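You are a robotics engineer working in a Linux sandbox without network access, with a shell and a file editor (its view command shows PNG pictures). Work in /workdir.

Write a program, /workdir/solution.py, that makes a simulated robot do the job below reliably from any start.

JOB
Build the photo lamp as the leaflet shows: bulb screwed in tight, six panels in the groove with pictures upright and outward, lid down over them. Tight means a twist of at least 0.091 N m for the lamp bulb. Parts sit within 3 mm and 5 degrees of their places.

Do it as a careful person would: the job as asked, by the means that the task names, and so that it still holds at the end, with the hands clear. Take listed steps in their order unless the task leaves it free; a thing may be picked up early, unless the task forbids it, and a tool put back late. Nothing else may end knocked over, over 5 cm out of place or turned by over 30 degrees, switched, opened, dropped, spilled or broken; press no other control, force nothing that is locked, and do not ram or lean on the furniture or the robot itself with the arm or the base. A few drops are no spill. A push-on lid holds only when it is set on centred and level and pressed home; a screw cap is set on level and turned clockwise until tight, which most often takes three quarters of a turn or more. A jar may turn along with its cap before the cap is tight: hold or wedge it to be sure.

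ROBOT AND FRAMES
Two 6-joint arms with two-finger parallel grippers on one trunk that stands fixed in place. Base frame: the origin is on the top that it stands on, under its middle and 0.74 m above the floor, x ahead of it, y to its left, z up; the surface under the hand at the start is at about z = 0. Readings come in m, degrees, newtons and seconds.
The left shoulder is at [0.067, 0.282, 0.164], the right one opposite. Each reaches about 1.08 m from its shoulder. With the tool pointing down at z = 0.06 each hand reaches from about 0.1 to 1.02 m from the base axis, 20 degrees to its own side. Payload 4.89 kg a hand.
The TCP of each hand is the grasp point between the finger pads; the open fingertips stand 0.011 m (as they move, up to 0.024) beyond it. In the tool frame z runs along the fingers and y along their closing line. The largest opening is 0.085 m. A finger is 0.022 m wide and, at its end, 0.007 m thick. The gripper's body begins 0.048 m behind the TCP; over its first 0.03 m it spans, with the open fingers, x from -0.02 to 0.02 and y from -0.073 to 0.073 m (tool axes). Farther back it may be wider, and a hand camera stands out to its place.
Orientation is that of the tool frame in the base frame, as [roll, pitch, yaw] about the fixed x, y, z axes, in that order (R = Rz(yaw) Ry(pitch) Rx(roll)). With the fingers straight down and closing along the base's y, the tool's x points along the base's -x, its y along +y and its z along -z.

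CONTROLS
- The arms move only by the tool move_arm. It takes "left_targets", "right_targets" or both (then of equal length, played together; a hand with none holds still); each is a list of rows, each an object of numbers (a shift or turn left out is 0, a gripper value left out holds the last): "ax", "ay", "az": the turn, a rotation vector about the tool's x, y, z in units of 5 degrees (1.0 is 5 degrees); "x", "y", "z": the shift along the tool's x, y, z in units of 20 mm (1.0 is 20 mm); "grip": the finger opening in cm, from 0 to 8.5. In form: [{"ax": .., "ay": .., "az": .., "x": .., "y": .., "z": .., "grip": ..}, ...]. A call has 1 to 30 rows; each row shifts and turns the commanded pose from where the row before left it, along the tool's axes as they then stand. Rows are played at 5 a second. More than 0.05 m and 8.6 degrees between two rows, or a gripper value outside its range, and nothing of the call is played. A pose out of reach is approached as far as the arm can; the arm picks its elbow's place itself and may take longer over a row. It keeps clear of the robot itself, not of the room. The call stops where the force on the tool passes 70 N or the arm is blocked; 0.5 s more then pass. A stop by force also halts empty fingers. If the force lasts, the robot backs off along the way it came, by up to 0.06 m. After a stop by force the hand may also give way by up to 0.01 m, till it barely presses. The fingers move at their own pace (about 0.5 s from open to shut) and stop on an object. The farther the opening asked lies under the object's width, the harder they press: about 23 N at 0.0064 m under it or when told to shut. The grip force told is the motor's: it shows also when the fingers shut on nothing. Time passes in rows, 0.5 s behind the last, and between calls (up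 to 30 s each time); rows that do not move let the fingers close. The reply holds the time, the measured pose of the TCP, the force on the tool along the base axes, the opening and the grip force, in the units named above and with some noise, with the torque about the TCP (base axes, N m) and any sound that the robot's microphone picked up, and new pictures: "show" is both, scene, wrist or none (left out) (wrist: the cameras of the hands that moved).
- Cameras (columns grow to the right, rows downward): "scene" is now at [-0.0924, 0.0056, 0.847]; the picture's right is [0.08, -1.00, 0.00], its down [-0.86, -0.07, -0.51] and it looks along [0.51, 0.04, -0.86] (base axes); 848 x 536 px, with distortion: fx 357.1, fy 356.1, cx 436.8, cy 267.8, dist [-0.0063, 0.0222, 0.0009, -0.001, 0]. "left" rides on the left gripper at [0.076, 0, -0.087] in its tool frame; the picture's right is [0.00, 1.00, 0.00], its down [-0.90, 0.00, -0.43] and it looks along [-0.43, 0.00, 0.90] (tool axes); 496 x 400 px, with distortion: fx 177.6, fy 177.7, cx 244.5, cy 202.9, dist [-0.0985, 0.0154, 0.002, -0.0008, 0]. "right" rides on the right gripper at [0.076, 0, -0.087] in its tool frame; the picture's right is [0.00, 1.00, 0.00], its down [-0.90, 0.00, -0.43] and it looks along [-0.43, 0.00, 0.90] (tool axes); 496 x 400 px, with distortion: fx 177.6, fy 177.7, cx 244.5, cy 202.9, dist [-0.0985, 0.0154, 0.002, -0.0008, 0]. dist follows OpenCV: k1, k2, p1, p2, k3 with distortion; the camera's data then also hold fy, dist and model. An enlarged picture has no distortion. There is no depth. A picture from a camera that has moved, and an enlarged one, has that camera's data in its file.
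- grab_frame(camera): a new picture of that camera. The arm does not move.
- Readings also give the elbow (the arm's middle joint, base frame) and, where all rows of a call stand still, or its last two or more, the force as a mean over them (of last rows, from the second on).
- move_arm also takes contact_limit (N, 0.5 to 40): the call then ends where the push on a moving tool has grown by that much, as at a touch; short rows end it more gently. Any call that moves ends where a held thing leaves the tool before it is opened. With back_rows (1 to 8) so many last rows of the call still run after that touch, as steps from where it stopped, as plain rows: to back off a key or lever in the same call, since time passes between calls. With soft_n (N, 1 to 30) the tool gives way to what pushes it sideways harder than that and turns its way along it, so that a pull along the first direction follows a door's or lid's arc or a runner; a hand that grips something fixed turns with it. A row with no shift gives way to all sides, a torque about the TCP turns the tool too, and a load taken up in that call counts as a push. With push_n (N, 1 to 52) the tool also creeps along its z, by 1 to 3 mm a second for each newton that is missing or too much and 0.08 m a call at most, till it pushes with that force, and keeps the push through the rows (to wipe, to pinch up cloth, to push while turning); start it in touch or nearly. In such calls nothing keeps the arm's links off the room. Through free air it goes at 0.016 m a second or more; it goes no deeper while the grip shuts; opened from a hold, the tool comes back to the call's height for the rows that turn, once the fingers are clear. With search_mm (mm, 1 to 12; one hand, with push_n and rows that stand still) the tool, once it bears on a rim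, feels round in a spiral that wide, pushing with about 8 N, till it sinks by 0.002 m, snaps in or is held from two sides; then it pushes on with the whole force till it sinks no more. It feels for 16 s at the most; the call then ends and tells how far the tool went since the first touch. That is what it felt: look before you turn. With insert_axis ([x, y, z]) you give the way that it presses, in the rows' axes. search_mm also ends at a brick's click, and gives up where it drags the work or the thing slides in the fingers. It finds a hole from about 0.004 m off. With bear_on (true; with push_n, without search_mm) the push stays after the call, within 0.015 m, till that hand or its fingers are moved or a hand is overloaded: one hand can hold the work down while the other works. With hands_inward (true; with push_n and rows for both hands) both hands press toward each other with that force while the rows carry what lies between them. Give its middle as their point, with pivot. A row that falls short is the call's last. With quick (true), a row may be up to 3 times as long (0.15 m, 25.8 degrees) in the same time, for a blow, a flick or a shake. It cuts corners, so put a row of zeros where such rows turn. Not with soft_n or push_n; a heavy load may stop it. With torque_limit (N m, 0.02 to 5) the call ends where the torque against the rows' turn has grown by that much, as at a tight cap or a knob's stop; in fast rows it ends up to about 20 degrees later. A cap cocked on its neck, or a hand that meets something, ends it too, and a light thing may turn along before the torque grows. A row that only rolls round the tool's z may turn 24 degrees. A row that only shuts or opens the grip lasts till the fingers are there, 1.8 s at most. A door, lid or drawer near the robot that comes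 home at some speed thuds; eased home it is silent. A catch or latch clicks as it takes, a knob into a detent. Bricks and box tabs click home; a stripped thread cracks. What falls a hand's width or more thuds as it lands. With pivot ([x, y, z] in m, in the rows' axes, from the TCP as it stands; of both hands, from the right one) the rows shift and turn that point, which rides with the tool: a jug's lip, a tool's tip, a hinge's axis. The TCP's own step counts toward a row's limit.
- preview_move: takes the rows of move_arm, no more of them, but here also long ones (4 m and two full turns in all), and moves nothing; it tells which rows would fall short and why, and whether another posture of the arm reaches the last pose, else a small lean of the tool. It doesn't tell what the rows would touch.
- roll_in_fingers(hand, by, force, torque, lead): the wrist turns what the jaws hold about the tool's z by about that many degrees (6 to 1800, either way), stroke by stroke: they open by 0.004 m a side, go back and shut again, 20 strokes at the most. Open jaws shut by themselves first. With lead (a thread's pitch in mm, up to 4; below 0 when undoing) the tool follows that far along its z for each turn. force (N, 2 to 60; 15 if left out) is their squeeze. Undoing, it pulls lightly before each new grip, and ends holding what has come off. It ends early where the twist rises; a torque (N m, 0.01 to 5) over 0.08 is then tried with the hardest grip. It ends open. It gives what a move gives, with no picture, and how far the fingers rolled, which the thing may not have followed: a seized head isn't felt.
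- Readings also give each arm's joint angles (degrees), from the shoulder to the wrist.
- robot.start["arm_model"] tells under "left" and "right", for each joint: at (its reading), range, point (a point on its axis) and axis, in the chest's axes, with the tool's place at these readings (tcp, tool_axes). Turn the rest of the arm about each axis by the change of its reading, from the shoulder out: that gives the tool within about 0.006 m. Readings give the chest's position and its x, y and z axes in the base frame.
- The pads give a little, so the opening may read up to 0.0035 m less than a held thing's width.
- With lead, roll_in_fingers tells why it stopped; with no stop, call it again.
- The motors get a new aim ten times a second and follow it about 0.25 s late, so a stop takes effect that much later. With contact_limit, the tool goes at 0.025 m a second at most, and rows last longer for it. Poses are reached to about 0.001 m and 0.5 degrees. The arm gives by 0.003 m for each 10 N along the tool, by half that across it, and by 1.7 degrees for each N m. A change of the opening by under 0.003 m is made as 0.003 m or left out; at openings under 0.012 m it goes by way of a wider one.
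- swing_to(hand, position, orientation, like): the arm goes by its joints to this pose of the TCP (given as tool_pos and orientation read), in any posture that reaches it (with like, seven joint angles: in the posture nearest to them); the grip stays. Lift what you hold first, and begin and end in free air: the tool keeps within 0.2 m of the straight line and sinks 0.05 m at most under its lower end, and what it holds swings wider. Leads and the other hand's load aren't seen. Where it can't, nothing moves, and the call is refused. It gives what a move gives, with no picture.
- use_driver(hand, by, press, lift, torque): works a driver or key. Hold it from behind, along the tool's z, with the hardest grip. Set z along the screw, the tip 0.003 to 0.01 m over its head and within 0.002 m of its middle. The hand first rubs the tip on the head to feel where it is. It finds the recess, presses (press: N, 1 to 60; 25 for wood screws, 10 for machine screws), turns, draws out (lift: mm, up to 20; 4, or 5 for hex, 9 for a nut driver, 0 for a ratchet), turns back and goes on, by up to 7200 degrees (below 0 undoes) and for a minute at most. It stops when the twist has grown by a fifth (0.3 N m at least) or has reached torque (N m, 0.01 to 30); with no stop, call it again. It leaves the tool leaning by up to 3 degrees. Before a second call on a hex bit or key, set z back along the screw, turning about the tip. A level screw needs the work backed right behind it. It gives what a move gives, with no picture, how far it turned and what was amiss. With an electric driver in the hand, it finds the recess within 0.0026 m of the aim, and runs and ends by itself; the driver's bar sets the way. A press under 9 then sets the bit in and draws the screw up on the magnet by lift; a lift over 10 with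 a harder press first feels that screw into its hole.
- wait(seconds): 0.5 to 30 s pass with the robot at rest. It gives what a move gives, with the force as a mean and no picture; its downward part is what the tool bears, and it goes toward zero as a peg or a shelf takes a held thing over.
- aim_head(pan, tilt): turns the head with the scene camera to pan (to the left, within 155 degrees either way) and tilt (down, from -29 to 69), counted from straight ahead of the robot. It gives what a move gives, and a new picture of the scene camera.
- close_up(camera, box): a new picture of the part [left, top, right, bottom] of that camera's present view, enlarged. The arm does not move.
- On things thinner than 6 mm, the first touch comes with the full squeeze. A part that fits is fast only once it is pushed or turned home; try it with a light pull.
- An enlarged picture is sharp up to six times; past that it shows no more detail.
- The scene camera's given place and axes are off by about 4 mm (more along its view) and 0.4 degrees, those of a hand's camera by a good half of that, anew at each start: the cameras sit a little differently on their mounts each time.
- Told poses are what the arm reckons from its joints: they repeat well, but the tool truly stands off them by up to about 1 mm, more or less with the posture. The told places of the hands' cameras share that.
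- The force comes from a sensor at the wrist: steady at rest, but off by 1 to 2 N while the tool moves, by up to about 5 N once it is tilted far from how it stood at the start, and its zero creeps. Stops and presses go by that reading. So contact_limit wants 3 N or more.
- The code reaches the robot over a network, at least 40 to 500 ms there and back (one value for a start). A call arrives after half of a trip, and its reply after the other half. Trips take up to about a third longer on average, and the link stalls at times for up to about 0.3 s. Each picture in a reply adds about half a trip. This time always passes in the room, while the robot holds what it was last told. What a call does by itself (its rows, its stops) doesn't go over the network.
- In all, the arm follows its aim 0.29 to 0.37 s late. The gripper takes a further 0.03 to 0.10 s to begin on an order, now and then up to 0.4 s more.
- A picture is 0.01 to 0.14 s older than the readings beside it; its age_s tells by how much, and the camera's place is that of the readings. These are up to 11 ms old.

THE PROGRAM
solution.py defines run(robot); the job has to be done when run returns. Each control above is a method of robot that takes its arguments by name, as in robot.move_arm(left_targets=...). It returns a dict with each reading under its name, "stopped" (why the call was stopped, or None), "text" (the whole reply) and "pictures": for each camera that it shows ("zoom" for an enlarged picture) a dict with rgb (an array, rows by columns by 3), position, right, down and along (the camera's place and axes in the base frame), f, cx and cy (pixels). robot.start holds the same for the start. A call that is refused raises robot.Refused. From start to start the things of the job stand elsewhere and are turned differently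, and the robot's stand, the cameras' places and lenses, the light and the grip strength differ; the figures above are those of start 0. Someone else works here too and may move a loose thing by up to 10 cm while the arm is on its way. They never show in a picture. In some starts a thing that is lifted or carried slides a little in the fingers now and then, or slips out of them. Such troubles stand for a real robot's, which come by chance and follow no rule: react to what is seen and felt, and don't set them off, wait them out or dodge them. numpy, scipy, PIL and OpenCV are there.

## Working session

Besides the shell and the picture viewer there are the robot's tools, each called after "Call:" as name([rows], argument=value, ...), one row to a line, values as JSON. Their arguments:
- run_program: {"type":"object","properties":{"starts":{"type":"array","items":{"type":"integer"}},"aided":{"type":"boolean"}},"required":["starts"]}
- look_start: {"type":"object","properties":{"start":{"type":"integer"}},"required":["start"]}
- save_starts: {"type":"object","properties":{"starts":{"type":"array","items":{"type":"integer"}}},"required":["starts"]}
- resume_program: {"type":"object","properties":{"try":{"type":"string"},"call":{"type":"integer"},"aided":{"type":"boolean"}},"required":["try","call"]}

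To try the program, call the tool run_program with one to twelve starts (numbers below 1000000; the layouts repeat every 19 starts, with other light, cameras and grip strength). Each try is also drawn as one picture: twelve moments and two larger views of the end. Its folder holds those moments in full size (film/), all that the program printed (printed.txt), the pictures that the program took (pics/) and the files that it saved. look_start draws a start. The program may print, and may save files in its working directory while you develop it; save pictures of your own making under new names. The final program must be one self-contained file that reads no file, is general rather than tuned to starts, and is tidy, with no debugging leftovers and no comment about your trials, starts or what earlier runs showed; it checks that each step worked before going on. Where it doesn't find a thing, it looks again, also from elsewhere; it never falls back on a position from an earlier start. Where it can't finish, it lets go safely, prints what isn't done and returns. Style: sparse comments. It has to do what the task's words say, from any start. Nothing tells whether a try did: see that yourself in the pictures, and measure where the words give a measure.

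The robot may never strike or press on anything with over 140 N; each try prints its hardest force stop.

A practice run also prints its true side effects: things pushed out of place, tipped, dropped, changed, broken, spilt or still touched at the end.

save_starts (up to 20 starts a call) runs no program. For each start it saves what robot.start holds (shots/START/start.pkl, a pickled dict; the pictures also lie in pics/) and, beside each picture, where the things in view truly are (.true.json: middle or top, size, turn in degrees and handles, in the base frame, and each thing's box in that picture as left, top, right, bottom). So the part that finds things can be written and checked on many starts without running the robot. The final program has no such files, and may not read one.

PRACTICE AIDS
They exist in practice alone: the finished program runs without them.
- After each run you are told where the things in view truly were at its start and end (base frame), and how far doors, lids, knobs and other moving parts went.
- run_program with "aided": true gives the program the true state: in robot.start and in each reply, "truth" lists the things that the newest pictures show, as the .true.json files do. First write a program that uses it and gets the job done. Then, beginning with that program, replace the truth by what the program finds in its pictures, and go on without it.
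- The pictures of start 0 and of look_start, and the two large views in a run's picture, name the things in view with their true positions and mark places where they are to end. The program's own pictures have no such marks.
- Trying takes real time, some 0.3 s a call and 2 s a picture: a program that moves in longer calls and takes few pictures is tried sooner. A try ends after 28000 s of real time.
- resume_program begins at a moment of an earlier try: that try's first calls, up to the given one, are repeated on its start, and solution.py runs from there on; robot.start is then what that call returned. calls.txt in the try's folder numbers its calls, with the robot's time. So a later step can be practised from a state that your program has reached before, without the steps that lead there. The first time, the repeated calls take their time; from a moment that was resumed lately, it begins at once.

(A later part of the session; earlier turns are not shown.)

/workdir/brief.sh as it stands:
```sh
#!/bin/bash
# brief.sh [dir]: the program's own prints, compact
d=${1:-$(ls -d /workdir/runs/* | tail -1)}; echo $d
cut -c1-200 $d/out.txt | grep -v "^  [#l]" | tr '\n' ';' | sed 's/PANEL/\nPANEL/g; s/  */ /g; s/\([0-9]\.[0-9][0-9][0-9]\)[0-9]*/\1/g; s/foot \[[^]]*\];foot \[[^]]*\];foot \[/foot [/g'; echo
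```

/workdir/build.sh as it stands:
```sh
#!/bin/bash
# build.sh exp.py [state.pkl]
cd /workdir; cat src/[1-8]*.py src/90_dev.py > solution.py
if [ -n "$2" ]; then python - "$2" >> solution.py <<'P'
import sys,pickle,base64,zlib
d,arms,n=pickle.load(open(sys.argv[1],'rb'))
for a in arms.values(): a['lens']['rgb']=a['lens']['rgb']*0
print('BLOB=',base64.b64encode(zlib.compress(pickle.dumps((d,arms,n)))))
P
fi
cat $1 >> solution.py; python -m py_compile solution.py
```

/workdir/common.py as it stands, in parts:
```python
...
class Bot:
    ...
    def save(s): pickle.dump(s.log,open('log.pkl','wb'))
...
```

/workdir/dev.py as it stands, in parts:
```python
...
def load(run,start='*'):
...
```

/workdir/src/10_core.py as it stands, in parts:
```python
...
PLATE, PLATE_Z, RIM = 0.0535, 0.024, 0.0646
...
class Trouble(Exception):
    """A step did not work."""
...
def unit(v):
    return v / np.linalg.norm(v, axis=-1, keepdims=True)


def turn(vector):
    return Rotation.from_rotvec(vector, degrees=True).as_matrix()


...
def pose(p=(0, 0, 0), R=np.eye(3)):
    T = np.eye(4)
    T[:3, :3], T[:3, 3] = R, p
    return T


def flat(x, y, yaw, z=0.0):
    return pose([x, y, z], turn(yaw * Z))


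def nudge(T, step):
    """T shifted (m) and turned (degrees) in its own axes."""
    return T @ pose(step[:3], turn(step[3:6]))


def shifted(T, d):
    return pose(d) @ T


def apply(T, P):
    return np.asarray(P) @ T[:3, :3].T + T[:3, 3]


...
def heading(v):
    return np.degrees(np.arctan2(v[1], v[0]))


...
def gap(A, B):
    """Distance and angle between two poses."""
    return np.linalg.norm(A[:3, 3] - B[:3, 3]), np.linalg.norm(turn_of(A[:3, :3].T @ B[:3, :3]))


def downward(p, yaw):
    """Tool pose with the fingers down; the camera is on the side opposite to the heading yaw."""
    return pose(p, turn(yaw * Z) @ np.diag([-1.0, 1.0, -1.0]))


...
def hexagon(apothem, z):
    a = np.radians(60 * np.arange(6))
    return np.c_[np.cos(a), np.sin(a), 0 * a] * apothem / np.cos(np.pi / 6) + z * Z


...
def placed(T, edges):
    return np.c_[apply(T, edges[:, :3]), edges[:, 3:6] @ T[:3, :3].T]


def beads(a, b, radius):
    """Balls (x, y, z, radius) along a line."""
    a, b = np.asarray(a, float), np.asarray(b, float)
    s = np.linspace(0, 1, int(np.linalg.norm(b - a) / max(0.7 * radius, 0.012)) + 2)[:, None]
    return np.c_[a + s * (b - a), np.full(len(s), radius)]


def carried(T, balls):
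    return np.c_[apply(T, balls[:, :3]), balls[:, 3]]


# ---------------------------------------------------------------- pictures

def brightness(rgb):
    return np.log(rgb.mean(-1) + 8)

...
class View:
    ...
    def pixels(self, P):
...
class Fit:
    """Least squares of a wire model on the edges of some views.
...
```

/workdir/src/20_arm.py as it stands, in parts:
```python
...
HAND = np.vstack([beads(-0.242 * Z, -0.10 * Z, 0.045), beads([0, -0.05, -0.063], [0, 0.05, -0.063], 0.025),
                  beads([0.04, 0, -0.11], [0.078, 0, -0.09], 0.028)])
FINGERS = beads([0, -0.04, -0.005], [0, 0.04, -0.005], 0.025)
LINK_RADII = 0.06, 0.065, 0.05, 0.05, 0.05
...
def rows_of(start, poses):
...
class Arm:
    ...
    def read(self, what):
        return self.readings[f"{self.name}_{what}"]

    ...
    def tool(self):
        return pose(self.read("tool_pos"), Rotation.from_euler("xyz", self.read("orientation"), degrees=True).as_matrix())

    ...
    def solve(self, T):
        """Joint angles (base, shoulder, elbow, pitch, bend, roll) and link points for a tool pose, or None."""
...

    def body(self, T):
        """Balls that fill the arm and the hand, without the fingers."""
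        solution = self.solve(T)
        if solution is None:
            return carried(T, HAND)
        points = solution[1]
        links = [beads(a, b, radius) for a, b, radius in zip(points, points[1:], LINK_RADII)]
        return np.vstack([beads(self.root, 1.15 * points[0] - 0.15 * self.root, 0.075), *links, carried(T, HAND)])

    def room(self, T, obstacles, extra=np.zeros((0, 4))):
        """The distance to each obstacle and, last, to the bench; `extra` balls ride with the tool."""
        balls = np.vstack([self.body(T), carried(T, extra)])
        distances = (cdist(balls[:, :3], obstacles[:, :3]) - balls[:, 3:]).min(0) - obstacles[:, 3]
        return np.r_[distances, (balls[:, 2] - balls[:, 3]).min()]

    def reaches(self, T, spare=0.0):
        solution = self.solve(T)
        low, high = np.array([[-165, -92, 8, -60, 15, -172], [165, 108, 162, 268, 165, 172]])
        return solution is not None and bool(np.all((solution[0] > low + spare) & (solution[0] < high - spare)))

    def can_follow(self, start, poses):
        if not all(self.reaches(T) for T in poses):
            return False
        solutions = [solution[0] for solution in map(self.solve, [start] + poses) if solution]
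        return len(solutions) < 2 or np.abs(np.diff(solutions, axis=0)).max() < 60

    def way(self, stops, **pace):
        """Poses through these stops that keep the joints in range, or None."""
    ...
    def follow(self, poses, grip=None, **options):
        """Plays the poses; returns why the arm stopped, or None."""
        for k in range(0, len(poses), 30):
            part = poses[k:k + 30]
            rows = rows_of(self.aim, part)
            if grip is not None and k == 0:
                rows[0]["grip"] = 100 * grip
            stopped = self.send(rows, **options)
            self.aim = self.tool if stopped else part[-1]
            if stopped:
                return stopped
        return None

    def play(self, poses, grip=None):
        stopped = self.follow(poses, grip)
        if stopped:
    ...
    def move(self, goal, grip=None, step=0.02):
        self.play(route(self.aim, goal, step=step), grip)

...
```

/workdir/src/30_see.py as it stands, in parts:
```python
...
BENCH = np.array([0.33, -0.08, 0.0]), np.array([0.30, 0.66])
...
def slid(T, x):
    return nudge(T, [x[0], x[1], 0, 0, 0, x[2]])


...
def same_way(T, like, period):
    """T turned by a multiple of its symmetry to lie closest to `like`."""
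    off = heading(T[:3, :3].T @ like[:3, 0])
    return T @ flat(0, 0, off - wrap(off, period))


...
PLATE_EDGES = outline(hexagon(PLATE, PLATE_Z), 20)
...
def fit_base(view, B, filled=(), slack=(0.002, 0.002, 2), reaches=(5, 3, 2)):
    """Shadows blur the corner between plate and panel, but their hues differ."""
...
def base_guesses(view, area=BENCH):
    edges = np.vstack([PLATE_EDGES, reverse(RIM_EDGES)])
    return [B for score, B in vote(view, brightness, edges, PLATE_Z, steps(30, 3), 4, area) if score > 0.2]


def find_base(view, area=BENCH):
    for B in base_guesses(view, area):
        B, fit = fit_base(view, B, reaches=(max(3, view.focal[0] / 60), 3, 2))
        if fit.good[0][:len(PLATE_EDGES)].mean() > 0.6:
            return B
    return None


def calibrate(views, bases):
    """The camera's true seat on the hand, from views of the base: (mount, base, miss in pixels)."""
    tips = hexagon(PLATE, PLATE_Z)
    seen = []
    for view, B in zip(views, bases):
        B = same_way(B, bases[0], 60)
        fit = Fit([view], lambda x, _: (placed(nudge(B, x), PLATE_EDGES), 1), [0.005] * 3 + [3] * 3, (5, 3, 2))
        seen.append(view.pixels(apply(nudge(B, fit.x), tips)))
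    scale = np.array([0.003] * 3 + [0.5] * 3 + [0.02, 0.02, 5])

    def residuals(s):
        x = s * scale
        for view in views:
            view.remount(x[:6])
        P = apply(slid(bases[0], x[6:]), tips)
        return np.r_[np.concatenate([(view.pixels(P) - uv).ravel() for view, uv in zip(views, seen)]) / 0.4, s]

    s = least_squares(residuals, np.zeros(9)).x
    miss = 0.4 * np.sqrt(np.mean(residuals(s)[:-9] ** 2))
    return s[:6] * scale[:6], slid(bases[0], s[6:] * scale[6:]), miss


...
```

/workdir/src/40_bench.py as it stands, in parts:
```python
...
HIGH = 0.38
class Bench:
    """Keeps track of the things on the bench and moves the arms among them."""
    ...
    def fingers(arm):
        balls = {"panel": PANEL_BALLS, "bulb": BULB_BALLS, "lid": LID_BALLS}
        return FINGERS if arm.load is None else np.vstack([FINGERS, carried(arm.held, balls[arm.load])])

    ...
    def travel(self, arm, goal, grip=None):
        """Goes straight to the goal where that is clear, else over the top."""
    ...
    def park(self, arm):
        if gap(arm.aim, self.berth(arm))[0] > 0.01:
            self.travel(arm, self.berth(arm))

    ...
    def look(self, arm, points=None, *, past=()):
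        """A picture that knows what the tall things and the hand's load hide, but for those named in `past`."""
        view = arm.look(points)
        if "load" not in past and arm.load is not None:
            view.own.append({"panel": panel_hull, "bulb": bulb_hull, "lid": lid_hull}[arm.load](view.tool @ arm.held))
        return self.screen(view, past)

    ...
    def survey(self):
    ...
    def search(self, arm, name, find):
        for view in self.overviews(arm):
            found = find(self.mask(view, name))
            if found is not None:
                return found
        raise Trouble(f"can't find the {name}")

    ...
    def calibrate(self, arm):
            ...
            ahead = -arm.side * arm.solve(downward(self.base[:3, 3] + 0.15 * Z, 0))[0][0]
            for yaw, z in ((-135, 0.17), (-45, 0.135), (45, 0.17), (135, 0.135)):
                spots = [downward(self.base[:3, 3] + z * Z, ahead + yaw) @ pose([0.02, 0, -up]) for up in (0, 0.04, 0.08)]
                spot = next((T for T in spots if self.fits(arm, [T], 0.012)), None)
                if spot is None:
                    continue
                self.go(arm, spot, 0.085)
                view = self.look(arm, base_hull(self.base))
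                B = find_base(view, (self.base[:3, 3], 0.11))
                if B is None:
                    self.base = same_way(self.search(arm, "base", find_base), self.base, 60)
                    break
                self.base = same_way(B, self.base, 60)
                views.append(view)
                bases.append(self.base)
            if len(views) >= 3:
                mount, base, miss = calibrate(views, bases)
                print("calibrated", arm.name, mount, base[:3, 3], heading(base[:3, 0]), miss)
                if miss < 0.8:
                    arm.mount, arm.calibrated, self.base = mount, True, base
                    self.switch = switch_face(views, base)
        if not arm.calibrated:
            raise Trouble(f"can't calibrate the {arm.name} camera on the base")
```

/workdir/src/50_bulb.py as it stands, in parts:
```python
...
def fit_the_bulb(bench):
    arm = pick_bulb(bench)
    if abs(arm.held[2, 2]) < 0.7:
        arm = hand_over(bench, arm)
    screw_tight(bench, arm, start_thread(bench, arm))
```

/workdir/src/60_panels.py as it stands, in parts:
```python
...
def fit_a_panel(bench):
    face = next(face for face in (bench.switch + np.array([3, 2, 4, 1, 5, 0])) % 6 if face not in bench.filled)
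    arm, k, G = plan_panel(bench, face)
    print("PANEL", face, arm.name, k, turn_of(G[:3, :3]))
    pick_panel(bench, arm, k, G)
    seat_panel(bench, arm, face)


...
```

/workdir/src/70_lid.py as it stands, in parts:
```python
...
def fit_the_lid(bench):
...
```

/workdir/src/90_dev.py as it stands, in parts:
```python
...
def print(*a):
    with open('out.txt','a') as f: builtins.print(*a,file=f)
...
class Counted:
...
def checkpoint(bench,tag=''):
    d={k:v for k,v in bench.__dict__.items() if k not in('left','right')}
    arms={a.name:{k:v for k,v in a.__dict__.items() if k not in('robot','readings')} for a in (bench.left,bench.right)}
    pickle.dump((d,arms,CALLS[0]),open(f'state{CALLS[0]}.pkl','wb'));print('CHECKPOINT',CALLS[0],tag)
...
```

```bash
cd /workdir; for d in runs/019_*; do echo $d $(stat -c '%w' $d | cut -c12-19) $(ls -l --time-style=+%T $d/pics | sed -n '2p;$p' | awk '{print $6}') $(stat -c '%y' $d/out.txt $d/film.png | cut -c12-19); done; nproc; ./brief.sh runs/019_start6 | cut -c1-1500; tail -12 runs/019_start6/out.txt | cut -c1-220
```

```text
runs/019_start0 17:55:37 00:00:00 00:00:00 17:56:23 00:00:00
runs/019_start1 17:55:40 00:00:00 00:00:00 17:56:29 00:00:00
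runs/019_start2 17:54:07 00:00:00 00:00:00 17:55:24 00:00:00
runs/019_start3 17:55:39 00:00:00 00:00:00 17:56:25 00:00:00
runs/019_start5 17:54:12 00:00:00 00:00:00 17:55:53 00:00:00
runs/019_start6 17:55:40 00:00:00 00:00:00 18:07:43 00:00:00
runs/019_start7 17:54:13 00:00:00 00:00:00 17:55:17 00:00:00
runs/019_start8 17:54:14 00:00:00 00:00:00 17:55:23 00:00:00
2
runs/019_start6
calibrated right [-0.000 0.001 -0.000 -0.086 0.012 0.147] [ 0.290 -0.003 0. ] -28.240 0.129;calibrated left [-0.003 -0.000 0.001 -0.052 0.443 0.087] [ 0.289 -0.003 0. ] -28.057 0.212;CHECKPOINT 22 calibrated;bulb guesses [(0.78, array([ 0.316 , -0.205, 0.009])), (0.18, array([ 0.410, -0.192, 0.010])), (0.12, array([ 0.304 , -0.110, 0.009])), (0.01, array([0.248, 0.038, 0.01 ])), (-0.0, array(;bulb near [ 0.280 -0.186 0.009] 0.857 [ 0.314 -0.202 0.023] [-0.923 0.384 -0.008];bulb fit [ 0.001 -0.000 0.000 0.103 -0.482] 0.903 [ 0.284 -0.189 0.022] [-0.922 0.385 -0.000];bulb fit [ 0.000 0.000 0. 0.141 -0.444] 0.564 [ 0.283 -0.189 0.021] [-0.921 0.388 0.007];held bulb [-0.000 0. -0.000 0.351 -0.093] 0.704 43;held bulb [ 0.000 0.000 0.000 -0.306 0.343] 0.544 37;base [ 0.162 -0.272] -28.040 0.874 132;held bulb [ 0.000 0.000 -0.001 -0.106 -1.260] 0.666 24;tip [ 0.289 -0.003 0.034] [ 0.289 -0.003 0. ];twists [0.0, 0.12, 0.13, 0.16, 0.17, 0.17, 0.18, 0.44];CHECKPOINT 91 bulb;
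PANEL 0 left 5 [ 0. 180. 0.];board [0.297 0.201] 1.750 0.660 76;sideways [-0.000 0.010] 0.966 58;held panel -1.603;held panel 1.104;base [ 1.179 -0.479] -29.475 0.919 171;held panel -0.393;base [-0.086 0.210] -29.449 0.929 118;foot [-1.119 0.165 14.105 ];foot after [-0.319 -0.339 2.706];CHECKPOINT 109 panel;
PANEL 5 left 2 [ 0. 180. 0.];board [0.297 0.201] 1.924 0.669 85;sideways [-0.000 0.226 ] 0.95 57;held panel 1.202;held panel -0.832;base [ 0.096 -0.250] -29.484 0.955 149;held panel 0.194;base [-0.020 -0.122] -29.457 0.933 99;foot [ 0.494 -0.560 13.007];foot after [ 0.378 -0.836 -0.197];CHECKPOINT 128 panel;
PANEL 1 left 4 [ 0. 180. 0.];board [0.297 0.201] 2.050 0.658 102;sideways [-0.000 0.105 ] 1.0 60;held panel 0.0;held panel 0.653;base [-0.272 0.840] -29.490 0.839 136;held panel 0.196;base [-0.122 -0.276] -29.488 0.931 108;foot [ 0.041 -0.220 13.100];foot after [-0.182 -0.343 -0.402];CHECKPOINT 147 panel;
PANEL 4 left 1 [ 0. 180. 0.];board [0.297 0.202 ] 1.802 0.669 81;sideways [-0.000 0.164 ] 1.0 60;held panel -0.321;held panel -1.478;base [-0.105 -0.606] -29.485 0.917 122;held panel -0.098;base [-0.281 -0.051] -29.419 0.819 68;foot [-0.678 -0.447 13.421];foot after [-1.063 -0.371 5.215];CHECKPOINT 166 panel;
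PANEL 2 left 3 [ 0. 180. 0.];board [0.297 0.201] 2.009 0.724 147;sideways [-0.000 0.181] 1.0 60;held panel 0.321;held panel 0.549;base [0.056 0.928] -29.424 0.905 106;held panel -0.196;base [ 0.317 -0.259] -29.457 0.825 71;foot [-0.592 0.331 13.497];foot after [-0.646 -0.012 -0.102];CHECKPOINT 185 panel;
PANEL 3 left 0 [ 0. 180. 0.];board [0.298 0.201] 1.857 0.702 111;sideways [-0.001 0.174] 1.0 60;held panel -0.080;held panel 0.374;base [-0.261 -0.255 ] -29.400 0.889 97;held panel -0.488;base [0.176 0.176] -29.314 0.826 62;foot [-0.269 0.348 13.805];foot after [-0.129 -0.554 0.205];CHECKPOINT 203 panel;base [ 0.933 -0.606] -29.878 0.844 76;LEANS right [-5.3 -3.5 -2.4 -1.9 0. -2.9] [0.8 0.9 0.9 0.9 0.7 0.6] [ 0.291 -0.004];nudged 0 -5.3 0.789;nudged 1 -3.5 0.550;nudged 5 -2.900 1.193;nudged 2 -2.400 0.435;nudged 3 -1.9 1.010;base [-0.301 0.446] -29.737 0.758 69;LEANS right [-0.1 -0.2 1.4 0.3 0.3 2.2] [0.9 0.6 0.4 0.6 0.4 0.5] [ 0.291 -0.003];nudged 5 2.2 -1.838;base [ 0.051 -0.201] -29.661 0.907 88;LEANS right [-0.1 -0.2 1.6 0.2 0.2 -1.8] [0.4 0.8 1. 0.8 0.8 0.3] [ 0.291 -0.004 ];base [-0.032 -0.708] -29.537 1.0 78;LEANS right [ 0.1 0.4 2. 0.1 -0.3 -2.2] [0.8 0.9 0.9 0.7 0.7 0.7] [ 0.291 -0.004];lid [ 0.000 -0.000 0.000 3.296 -5.530 -0.752] 0.883 [ 0.244 -0.308 0.009] [-0.099 -0.051 0.993];lid [-0.000 -0.000 -0.000 -0.175 0.164 0.045] 0.743 [ 0.244 -0.308 0.009] [-0.096 -0.048 0.994];FAIL Traceback (most recent call last): File "solution.py", line 1584, in run fit_the_lid(b);checkpoint(b,'lid') ~~~~~~~~~~~^^^ File "solution.py", line 1528, in fit_the_lid arm = pick;
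  #267 go r t 569.0 [0.248, -0.3081, 0.1651] err [ 1.1  0.1 -2.1] [ 0.3 -0.1  0. ] F [0.4, 1.5, -0.2] T 0.04 w 0.05 0.0  
  look 48 right
lid [ 0.0008 -0.0009  0.0007  3.2969 -5.5304 -0.7529] 0.8839285714285714 [ 0.2447 -0.3089  0.0097] [-0.0995 -0.0516  0.9937]
  #269 go r t 570.8 [0.2439, -0.3111, 0.1114] err [ 0.1 -0.   3.4] [-0.   0.5 -0.1] F [0.4, 0.7, 0.6] T -0.01 w 0.05 0.1  ["right hand out of reach, approached as far as the arm can: row 2 (row 2: the arm would meet the 
  look 49 right
lid [-0.0001 -0.0001 -0.0004 -0.1759  0.1644  0.0458] 0.7431192660550459 [ 0.2446 -0.3089  0.0094] [-0.0965 -0.0488  0.9941]
  #271 go r t 572.5 [0.244, -0.3115, 0.1096] err [-2.2  1.3 32.1] [ 0.1  0.3 -0.1] F [0.2, 0.4, 0.1] T 0.0 w 0.05 0.1  ["right hand out of reach, approached as far as the arm can: row 1 (row 1: the arm would meet the rob
  #272 go r t 573.6 [0.244, -0.3115, 0.1097] err [-2.2  0.8 94.1] [ 0.1  0.5 -0.2] F [0.4, 0.6, 0.2] T 0.01 w 0.05 0.1  ["right hand out of reach, approached as far as the arm can: row 1 (row 1: the arm would meet the ro
  #273 grip r t 575.2 [0.244, -0.3115, 0.1097] err [-2.2  0.8 94.1] [ 0.1  0.5 -0.2] F [0.2, 0.4, 0.2] T 0.0 w 0.0 34.3  
FAIL Traceback (most recent call last):   File "solution.py", line 1584, in run     fit_the_lid(b);checkpoint(b,'lid')     ~~~~~~~~~~~^^^   File "solution.py", line 1528, in fit_the_lid     arm = pick_lid(bench)   File "
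  look 50 left
  look 51 right
```

```bash
cd /workdir
grep -m3 -o "right hand out of reach.*" runs/019_start6/calls.txt runs/019_start6/printed.txt | cut -c1-400
cat > exp.py <<'E'
def run(robot):
    robot=Counted(robot);b=Bench(robot);arm=b.right
    for a in (b.left,b.right): a.move(shifted(a.aim,(HIGH-a.aim[2,3])*Z),step=.04)
    b.park(b.left);b.travel(arm,downward([.36,-.3,.3],0))
    rng=np.random.default_rng(0);out=[]
    while len(out)<500:
        p=rng.uniform([.12,-.55,.03],[.36,-.05,.2])
        if np.hypot(p[0]-.06,p[1]+.42)>.34: continue
        T=downward(p,rng.uniform(-180,180))@pose(R=turn(rng.choice([0,0,10,-10,20,-20,30,-30])*Y))
        if not arm.reaches(T,2): continue
        far=shifted(T,.12*unit((p-arm.root)*[1,1,0])+.05*Z)
        P=arm.way([arm.aim,far,T],step=.06,swing=20)
        if P is None or len(P)>30: continue
        try: r=robot.preview_move(right_targets=rows_of(arm.aim,P))
        except robot.Refused as e: print(e);continue
        out.append((T,len(P),r['text']))
    pickle.dump((out,arm.root,robot.start['arm_model']),open('prev.pkl','wb'))
E
./build.sh exp.py
```

```text
(no output)
```

Call:
run_program(starts=[6])

```text
start 6: the program ran to its end; ended at 169 s after 504 calls; force stops 0; side effects: none; picture: runs/020_start6/film.png
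truly, at the start (base frame, m): photo lamp base middle [0.29, -0.003, 0.02], turned -88.0 degrees; photo panel middle [0.242, 0.25, 0.054], turned -88.0 degrees; photo panel middle [0.295, 0.251, 0.054], turned -88.0 degrees; photo panel middle [0.352, 0.253, 0.054], turned -88.0 degrees; photo panel middle [0.246, 0.15, 0.054], turned -88.0 degrees; photo panel middle [0.298, 0.151, 0.054], turned -88.0 degrees; photo panel middle [0.356, 0.153, 0.054], turned -88.0 degrees; photo lamp lid middle [0.243, -0.31, 0.024], turned -123.0 degrees; lamp bulb middle [0.284, -0.19, 0.022], turned -113.0 degrees; photo lamp leaflet middle [0.578, -0.023, 0.133], turned -96.0 degrees; folded cleaning cloth middle [0.94, 0.41, 0.13], turned 180.0 degrees; lid board middle [0.314, -0.233, 0.012], turned -96.0 degrees; panel board middle [0.297, 0.201, 0.012], turned -88.0 degrees
truly, at the end (base frame, m): photo lamp base middle [0.29, -0.003, 0.02], turned -88.0 degrees; photo panel middle [0.242, 0.25, 0.054], turned -88.0 degrees; photo panel middle [0.295, 0.251, 0.054], turned -88.0 degrees; photo panel middle [0.352, 0.253, 0.054], turned -88.0 degrees; photo panel middle [0.246, 0.15, 0.054], turned -88.0 degrees; photo panel middle [0.298, 0.151, 0.054], turned -88.0 degrees; photo panel middle [0.356, 0.153, 0.054], turned -88.0 degrees; photo lamp lid middle [0.243, -0.31, 0.024], turned -123.0 degrees; lamp bulb middle [0.284, -0.19, 0.022], turned -113.0 degrees; lid board middle [0.314, -0.233, 0.012], turned -96.0 degrees; photo lamp leaflet middle [0.578, -0.023, 0.133], turned -96.0 degrees; folded cleaning cloth middle [0.94, 0.41, 0.13], turned 180.0 degrees
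```

```bash
cd /workdir; python - <<'E'
import pickle,re,collections
out,root,am=pickle.load(open('runs/020_start6/prev.pkl','rb'))
c=collections.Counter(re.sub(r'[\d.]+','#',t)[:260] for T,n,t in out)
for k,v in c.most_common(8): print(v,repr(k))
E
```

```text
405 'every row is in reach'
32 "right hand would fall short: row # (row #: the arm would meet the robot's body; short by # m and # degrees; no clear posture reaches the last pose from here; it does with the tool turned by [-#, #, #] degrees about the base axes)"
14 "right hand would fall short: row # (row #: the arm would meet the robot's body; short by # m and # degrees; no clear posture reaches the last pose from here; it does with the tool turned by [-#, -#, #] degrees about the base axes)"
12 "right hand would fall short: row #, # (row #: the arm would meet the robot's body; short by # m and # degrees; no clear posture reaches the last pose from here; it does with the tool turned by [-#, #, #] degrees about the base axes)"
6 "right hand would fall short: row #, # (row #: the arm would meet the robot's body; short by # m and # degrees; no clear posture reaches the last pose from here; it does with the tool turned by [#, #, #] degrees about the base axes)"
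5 "right hand would fall short: row # (row #: the arm would meet the robot's body; short by # m and # degrees; no clear posture reaches the last pose from here; it does with the tool turned by [#, #, #] degrees about the base axes)"
5 "right hand would fall short: row # (row #: the arm would meet the robot's body; short by # m and # degrees; no clear posture reaches the last pose from here; it does with the tool turned by [-#, #, -#] degrees about the base axes)"
4 "right hand would fall short: row #, # (row #: the arm would meet the robot's body; short by # m and # degrees; no clear posture reaches the last pose from here)"
```

```bash
cd /workdir; cat > t6.py <<'E'
from dev import *
import re
out,root,am=pickle.load(open('runs/020_start6/prev.pkl','rb'))
arm=Arm.__new__(Arm);arm.root=root;arm.side=-1;print(root)
rows=[]
for T,n,t in out:
    m=re.search(r'short: row ([\d, ]+)',t);bad=bool(m) and str(n) in re.findall(r'\d+',m.group(1))
    j,P=arm.solve(T)
    own=np.vstack([beads(root,1.15*P[0]-.15*root,.075)]);up=beads(P[0],P[1],.06);ped=beads(root*[1,1,0],root,.075)
    parts={'hand':carried(T,HAND),'wrist':np.vstack([beads(P[3],P[4],.05),beads(P[4],P[5],.05)]),'fore':beads((P[2]+P[3])/2,P[3],.05),'fing':carried(T,FINGERS)}
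    d=lambda A,B:(cdist(A[:,:3],B[:,:3])-A[:,3:]-B[:,3]).min()
    rows.append([bad]+[d(p,q) for p in parts.values() for q in (np.vstack([own,ped]),up)]+[d(carried(T,HAND),parts['fore']),j[2],j[3],j[4]])
R=np.array(rows);names=[a+'-'+b for a in parts for b in('sh','up')]+['hand-fore','elbow','pitch','bend']
bad=R[:,0]>0;print(bad.sum())
for k,n in enumerate(names): print(n,'good',np.percentile(R[~bad,k+1],[0,2,10,100]).round(3),'bad',np.percentile(R[bad,k+1],[0,50,90,100]).round(3))
np.save('R.npy',R)
E
python t6.py
```

```text
[ 0.0599 -0.4201  0.1641]
95
hand-sh good [-0.004  0.007  0.029  0.21 ] bad [-0.089 -0.025  0.01   0.028]
hand-up good [0.014 0.026 0.047 0.225] bad [-0.072 -0.002  0.031  0.046]
wrist-sh good [0.023 0.034 0.061 0.296] bad [0.02  0.079 0.143 0.171]
wrist-up good [0.028 0.038 0.061 0.236] bad [0.026 0.077 0.134 0.155]
fore-sh good [0.023 0.034 0.061 0.25 ] bad [0.021 0.078 0.14  0.163]
fore-up good [0.041 0.044 0.05  0.109] bad [0.041 0.055 0.072 0.079]
fing-sh good [-0.002  0.015  0.04   0.219] bad [-0.089 -0.011  0.029  0.06 ]
fing-up good [0.019 0.035 0.061 0.236] bad [-0.075  0.013  0.056  0.081]
hand-fore good [0.044 0.047 0.06  0.067] bad [0.05  0.067 0.067 0.067]
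elbow good [118.175 125.847 133.548 159.593] bad [137.376 151.483 159.243 159.892]
pitch good [ 75.266  83.681  90.532 172.213] bad [ 46.836  83.942 101.449 116.818]
bend good [ 60.043  66.49   76.51  119.997] bad [ 60.641  90.    107.613 119.897]
```

```bash
cd /workdir; cat >> t6.py <<'E'
for ms in (0,.005,.01,.015,.02):
  for mu in (.02,.025,.03,.035,.04):
    pred=(R[:,1]<ms)|(R[:,2]<mu);print(ms,mu,'missed',(bad&~pred).sum(),'over',(~bad&pred).sum(),end=' | ')
  print()
pred=(R[:,1]<.005)|(R[:,2]<.025)
for r,(T,n,t) in zip(R[bad&~pred],[o for o,b in zip(out,bad&~pred) if b]): print(r[[1,2,3,4,7,8,10,11,12]].round(3),T[:3,3].round(3),arm.solve(T)[0][5].round(),re.search(r'short by.*?;',t).group(0))
T=pose([.244,-.3115,.1096]);print([l for l in open('runs/019_start6/calls.txt')][-5][:600])
E
python t6.py | tail -22
```

```text
bend good [ 60.043  66.49   76.51  119.997] bad [ 60.641  90.    107.613 119.897]
0 0.02 missed 15 over 5 | 0 0.025 missed 14 over 7 | 0 0.03 missed 9 over 16 | 0 0.035 missed 6 over 18 | 0 0.04 missed 4 over 25 | 
0.005 0.02 missed 15 over 7 | 0.005 0.025 missed 14 over 9 | 0.005 0.03 missed 9 over 17 | 0.005 0.035 missed 6 over 18 | 0.005 0.04 missed 4 over 25 | 
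0.01 0.02 missed 10 over 14 | 0.01 0.025 missed 10 over 14 | 0.01 0.03 missed 8 over 18 | 0.01 0.035 missed 5 over 19 | 0.01 0.04 missed 3 over 26 | 
0.015 0.02 missed 8 over 19 | 0.015 0.025 missed 8 over 19 | 0.015 0.03 missed 7 over 19 | 0.015 0.035 missed 5 over 19 | 0.015 0.04 missed 3 over 26 | 
0.02 0.02 missed 3 over 21 | 0.02 0.025 missed 3 over 21 | 0.02 0.03 missed 3 over 21 | 0.02 0.035 missed 3 over 21 | 0.02 0.04 missed 2 over 27 | 
[  0.017   0.031   0.156   0.142  -0.019  -0.004 140.017  76.673  81.569] [ 0.223 -0.306  0.196] -123.0 short by 0.018 m and 0.0 degrees;
[  0.015   0.03    0.136   0.126  -0.006   0.012 143.082  81.989 102.883] [ 0.137 -0.3    0.156] 141.0 short by 0.011 m and 0.0 degrees;
[  0.028   0.044   0.165   0.149  -0.006   0.014 138.697  76.607  74.668] [ 0.287 -0.452  0.195] -131.0 short by 0.004 m and 0.0 degrees;
[  0.007   0.026   0.045   0.047   0.029   0.059 156.463 105.694 107.493] [ 0.169 -0.32   0.072] -60.0 short by 0.004 m and 0.0 degrees;
[  0.013   0.032   0.156   0.143  -0.031  -0.012 139.77   69.279  92.797] [ 0.142 -0.305  0.191] -16.0 short by 0.02 m and 0.0 degrees;
[  0.02    0.035   0.053   0.054   0.039   0.055 155.262  99.543  83.36 ] [ 0.248 -0.372  0.058] -161.0 short by 0.005 m and 0.0 degrees;
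[  0.019   0.041   0.143   0.132  -0.011   0.009 141.974  75.526  90.   ] [ 0.214 -0.372  0.19 ] -168.0 short by 0.006 m and 0.0 degrees;
[  0.023   0.038   0.025   0.029   0.059   0.076 159.383 116.818  80.465] [ 0.29  -0.466  0.053] -108.0 short by 0.005 m and 0.0 degrees;
[  0.024   0.041   0.171   0.154  -0.016  -0.003 137.805  70.787  80.579] [ 0.247 -0.481  0.194] -153.0 short by 0.022 m and 0.0 degrees;
[  0.007   0.026   0.116   0.11   -0.006   0.013 145.985  86.282  90.   ] [ 0.231 -0.485  0.162] -130.0 short by 0.014 m and 0.0 degrees;
[  0.012   0.027   0.111   0.106   0.004   0.018 146.758  86.077  98.984] [ 0.151 -0.302  0.123] 154.0 short by 0.004 m and 0.0 degrees;
[  0.007   0.028   0.148   0.136  -0.023   0.005 141.225  73.676  70.769] [ 0.238 -0.273  0.2  ] 73.0 short by 0.008 m and 0.0 degrees;
[  0.017   0.036   0.151   0.138  -0.015   0.008 140.789  79.308  99.972] [ 0.196 -0.369  0.2  ] 94.0 short by 0.014 m and 0.0 degrees;
[  0.006   0.046   0.131   0.121  -0.028   0.046 143.834  77.888 119.143] [ 0.135 -0.488  0.195] 105.0 short by 0.034 m and 0.0 degrees;
271 572.5 s move_arm
```

```bash
cd /workdir; python - <<'E'
s=open('src/20_arm.py').read()
a=s.index('    def body(');b=s.index('    def reaches(')
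s=s[:a]+'''    def body(self, T):
        """Balls that fill the arm and the hand, without the fingers."""
        solution = self.solve(T)
        if solution is None:
            return carried(T, HAND)
        points = solution[1]
        links = [beads(a, b, radius) for a, b, radius in zip(points, points[1:], LINK_RADII)]
        return np.vstack([beads(self.root, 1.15 * points[0] - 0.15 * self.root, 0.075), *links, carried(T, HAND)])

    def self_room(self, T, extra):
        """How far the hand and its load are from the zone that the controller keeps clear round the shoulder."""
        solution = self.solve(T)
        if solution is None:
            return 0.0
        shoulder, elbow = solution[1][:2]
        zone = np.vstack([beads(self.root * [1, 1, 0], self.root, 0.08), beads(shoulder, elbow, 0.082),
                          beads(self.root, 1.15 * shoulder - 0.15 * self.root, 0.08)])
        return distances(carried(T, np.vstack([HAND, FINGERS, extra])), zone).min()

    def room(self, T, obstacles, extra=np.zeros((0, 4))):
        """The distance to each obstacle, to the arm's own shoulder and to the bench; `extra` balls ride with the tool."""
        balls = np.vstack([self.body(T), carried(T, extra)])
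        return np.r_[distances(balls, obstacles), self.self_room(T, extra), (balls[:, 2] - balls[:, 3]).min()]

'''+s[b:]
s=s.replace('''            self.aim = self.tool if stopped else part[-1]
            if stopped:
                return stopped
''','''            self.aim = self.tool if stopped else part[-1]
            if stopped:
                return stopped
            if "out of reach" in self.readings["text"] and gap(self.tool, self.aim)[0] > 0.004:
                self.aim = self.tool
                raise Trouble(f"the {self.name} arm fell short of its aim")
''')
open('src/20_arm.py','w').write(s)
s=open('src/10_core.py').read()
s=s.replace('''    return np.c_[apply(T, balls[:, :3]), balls[:, 3]]
''','''    return np.c_[apply(T, balls[:, :3]), balls[:, 3]]


def distances(balls, others):
    """For each of the others, the gap to the nearest ball."""
    return (cdist(balls[:, :3], others[:, :3]) - balls[:, 3:]).min(0) - others[:, 3]
''')
open('src/10_core.py','w').write(s)

s=open('src/30_see.py').read()
a=s.index('def find_base');b=s.index('    scale = np.array([0.003] * 3')
s=s[:a]+'''def fit_plate(view, B):
    """The base's pose as it seems to a camera that may sit askew, or None."""
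    fit = Fit([view], lambda x, _: (placed(nudge(B, x), PLATE_EDGES), 1), [0.005] * 3 + [3] * 3, (max(3, view.focal[0] / 60), 5, 3, 2))
    return nudge(B, fit.x) if fit.good[0].mean() > 0.65 else None


def find_base(view, area=BENCH):
    for B in base_guesses(view, area):
        if fit_plate(view, B) is not None:
            return fit_base(view, B, reaches=(max(3, view.focal[0] / 60), 3))[0]
    return None


def calibrate(views, bases):
    """The camera's true seat on the hand, from views of the base: (mount, base, miss in pixels)."""
    tips = hexagon(PLATE, PLATE_Z)
    seen = [view.pixels(apply(B, tips)) for view, B in zip(views, bases)]
    start = flat(*bases[0][:2, 3], heading(bases[0][:3, 0]))
'''+s[b:]
s=s.replace("P = apply(slid(bases[0], x[6:]), tips)","P = apply(slid(start, x[6:]), tips)").replace("slid(bases[0], s[6:] * scale[6:])","slid(start, s[6:] * scale[6:])")
open('src/30_see.py','w').write(s)
s=open('src/40_bench.py').read()
a=s.index("                B = find_base(view, (self.base");b=s.index("            if len(views) >= 3:")
s=s[:a]+'''                fits = (fit_plate(view, same_way(B, self.base, 60)) for B in base_guesses(view, (self.base[:3, 3], 0.11)))
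                B = next((B for B in fits if B is not None), None)
                if B is None:
                    self.base = same_way(self.search(arm, "base", find_base), self.base, 60)
                    break
                self.base = flat(*B[:2, 3], heading(B[:3, 0]))
                views.append(view)
                bases.append(B)
'''+s[b:]
open('src/40_bench.py','w').write(s)
E
cat > t6.py <<'E'
from dev import *
import re
out,root,am=pickle.load(open('runs/020_start6/prev.pkl','rb'))
arm=Arm.__new__(Arm);arm.root=root;arm.side=-1
bad=np.load('R.npy')[:,0]>0
d=np.array([arm.self_room(T,np.zeros((0,4))) for T,n,t in out])
for m in (0,.004,.008,.012): print(m,'missed',(bad&(d>m)).sum(),'over',(~bad&(d<=m)).sum())
for s in (0,1,2,3,5,7,8):
    W=load(19,s)
    for w in W[1:7]:
        if w.focal[0]>300:
            B=w.state['base'];G=base_guesses(w,(B[:3,3],.11));print(s,w.hand,[None if P is None else P[:3,3] for P in [fit_plate(w,g) for g in G]])
    print(' over',find_base(W[0])[:2,3])
E
python t6.py | uniq | cut -c1-150
```

```text
0 missed 3 over 9
0.004 missed 2 over 17
0.008 missed 2 over 24
0.012 missed 2 over 27
0 right [array([0.2272, 0.01  , 0.0025])]
0 right [array([0.2274, 0.0096, 0.0024])]
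0 right [array([0.2272, 0.01  , 0.0024])]
 over [0.2248 0.011 ]
1 right [array([ 0.2723, -0.1874,  0.0024])]
1 right [array([ 0.2723, -0.1874,  0.0025])]
1 right [array([ 0.272 , -0.1873,  0.002 ])]
 over [ 0.2735 -0.1882]
2 right [array([ 0.29  , -0.1355, -0.0027])]
2 right [array([ 0.2902, -0.1353, -0.0027])]
2 right [array([ 0.2902, -0.1354, -0.0027])]
 over [ 0.2885 -0.1369]
3 right [array([ 0.2978, -0.0773,  0.0028])]
3 right [array([ 0.2976, -0.0773,  0.0029])]
3 right [array([ 0.2978, -0.0774,  0.003 ])]
 over [ 0.2998 -0.0799]
5 right [array([ 0.2822, -0.0335, -0.0009])]
5 right [array([ 0.2848, -0.033 , -0.0008])]
5 right [array([ 0.2844, -0.03  , -0.0011])]
5 right [array([ 0.2815, -0.0311, -0.0005])]
5 left [array([ 0.2841, -0.0322, -0.0043])]
 over [ 0.2839 -0.0362]
7 right [array([ 0.3042, -0.0846,  0.0044])]
7 right [array([ 0.304 , -0.0848,  0.0042])]
7 right [array([ 0.3042, -0.0848,  0.0045])]
 over [ 0.2991 -0.0869]
8 right [array([ 0.3366, -0.1307,  0.0012])]
8 right [array([ 0.3363, -0.1357,  0.0018])]
8 right [array([ 0.3368, -0.1314,  0.0015])]
8 right [array([ 0.3369, -0.1315,  0.0013])]
 over [ 0.3355 -0.1375]
```

```bash
cd /workdir; cat > full.py <<'E'
def run(robot):
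    robot=Counted(robot);b=Bench(robot)
    try:
        b.survey();b.calibrate(b.right);b.calibrate(b.left);checkpoint(b,'calibrated')
        fit_the_bulb(b);checkpoint(b,'bulb')
        for k in range(6):
            fit_a_panel(b);checkpoint(b,'panel')
        fit_the_lid(b);checkpoint(b,'lid')
        b.park(b.left);b.park(b.right);print('DONE')
    except Exception:
        print('FAIL',' '.join(l.strip().split(', in ')[-1] for l in traceback.format_exc().split('\n') if ', in ' in l or 'Trouble:' in l or 'Error' in l or 'Refused' in l))
        for a in (b.left,b.right): b.look(a)
E
./build.sh full.py; head -c 900 truth.txt; cat > plan.py <<'E'
from dev import *
import json,time
for s in range(19):
    st=pickle.load(open(f'shots/{s}/start.pkl','rb'))
    class R: start=st
    b=Bench(R)
    tr={}
    for f in glob.glob(f'shots/{s}/pics/*.true.json'):
        J=json.load(open(f));J=J if isinstance(J,list) else J.get('things',J)
        for t in J: tr.setdefault(t['name'],[]).append(t)
    if s==0: print({k:v[0] for k,v in tr.items() if k in('photo lamp lid',)})
    break
E
python plan.py
```

```text
==  0 [0.2523, 0.2949, 0.2764] [-179.9, 0.2, -180.0] [0.3869, 0.0361, 0.3128] [180.0, 0.0, 180.0] [4.7, 59.5] [-0.0001, 0.0, 0.1641]
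   photo lamp base [0.227, 0.008, 0.02] [0.15, 0.13, 0.04] -19.0 0 [0.0, 0.04] 
   photo panel [0.142, 0.278, 0.054] [0.059, 0.004, 0.09] -92.0 3 [0.009, 0.099] 
   photo panel [0.194, 0.276, 0.054] [0.059, 0.004, 0.09] -92.0 0 [0.009, 0.099] 
   photo panel [0.252, 0.274, 0.054] [0.059, 0.004, 0.09] -92.0 3 [0.009, 0.099] 
   photo panel [0.138, 0.178, 0.054] [0.059, 0.004, 0.09] -92.0 3 [0.009, 0.099] 
   photo panel [0.19, 0.176, 0.054] [0.059, 0.004, 0.09] -92.0 0 [0.009, 0.099] 
   photo panel [0.248, 0.174, 0.054] [0.059, 0.004, 0.09] -92.0 3 [0.009, 0.099] 
   photo lamp lid [0.153, -0.249, 0.026] [0.15, 0.13, 0.034] -4.0 0 [0.009, 0.043] 
   lamp bulb [0.142, -0.13, 0.043] [0.026, 0.026, 0.066] -89.0 0 [0.01, 0.076] 
   photo lamp leaflet [0.489, -0{'photo lamp lid': {'name': 'photo lamp lid', 'centre': [0.153, -0.249, 0.026], 'size': [0.15, 0.13, 0.034], 'yaw': -4.0, 'tilt': 0, 'foot_top_z': [0.009, 0.043], 'box': [528, 334, 587, 399]}}
```

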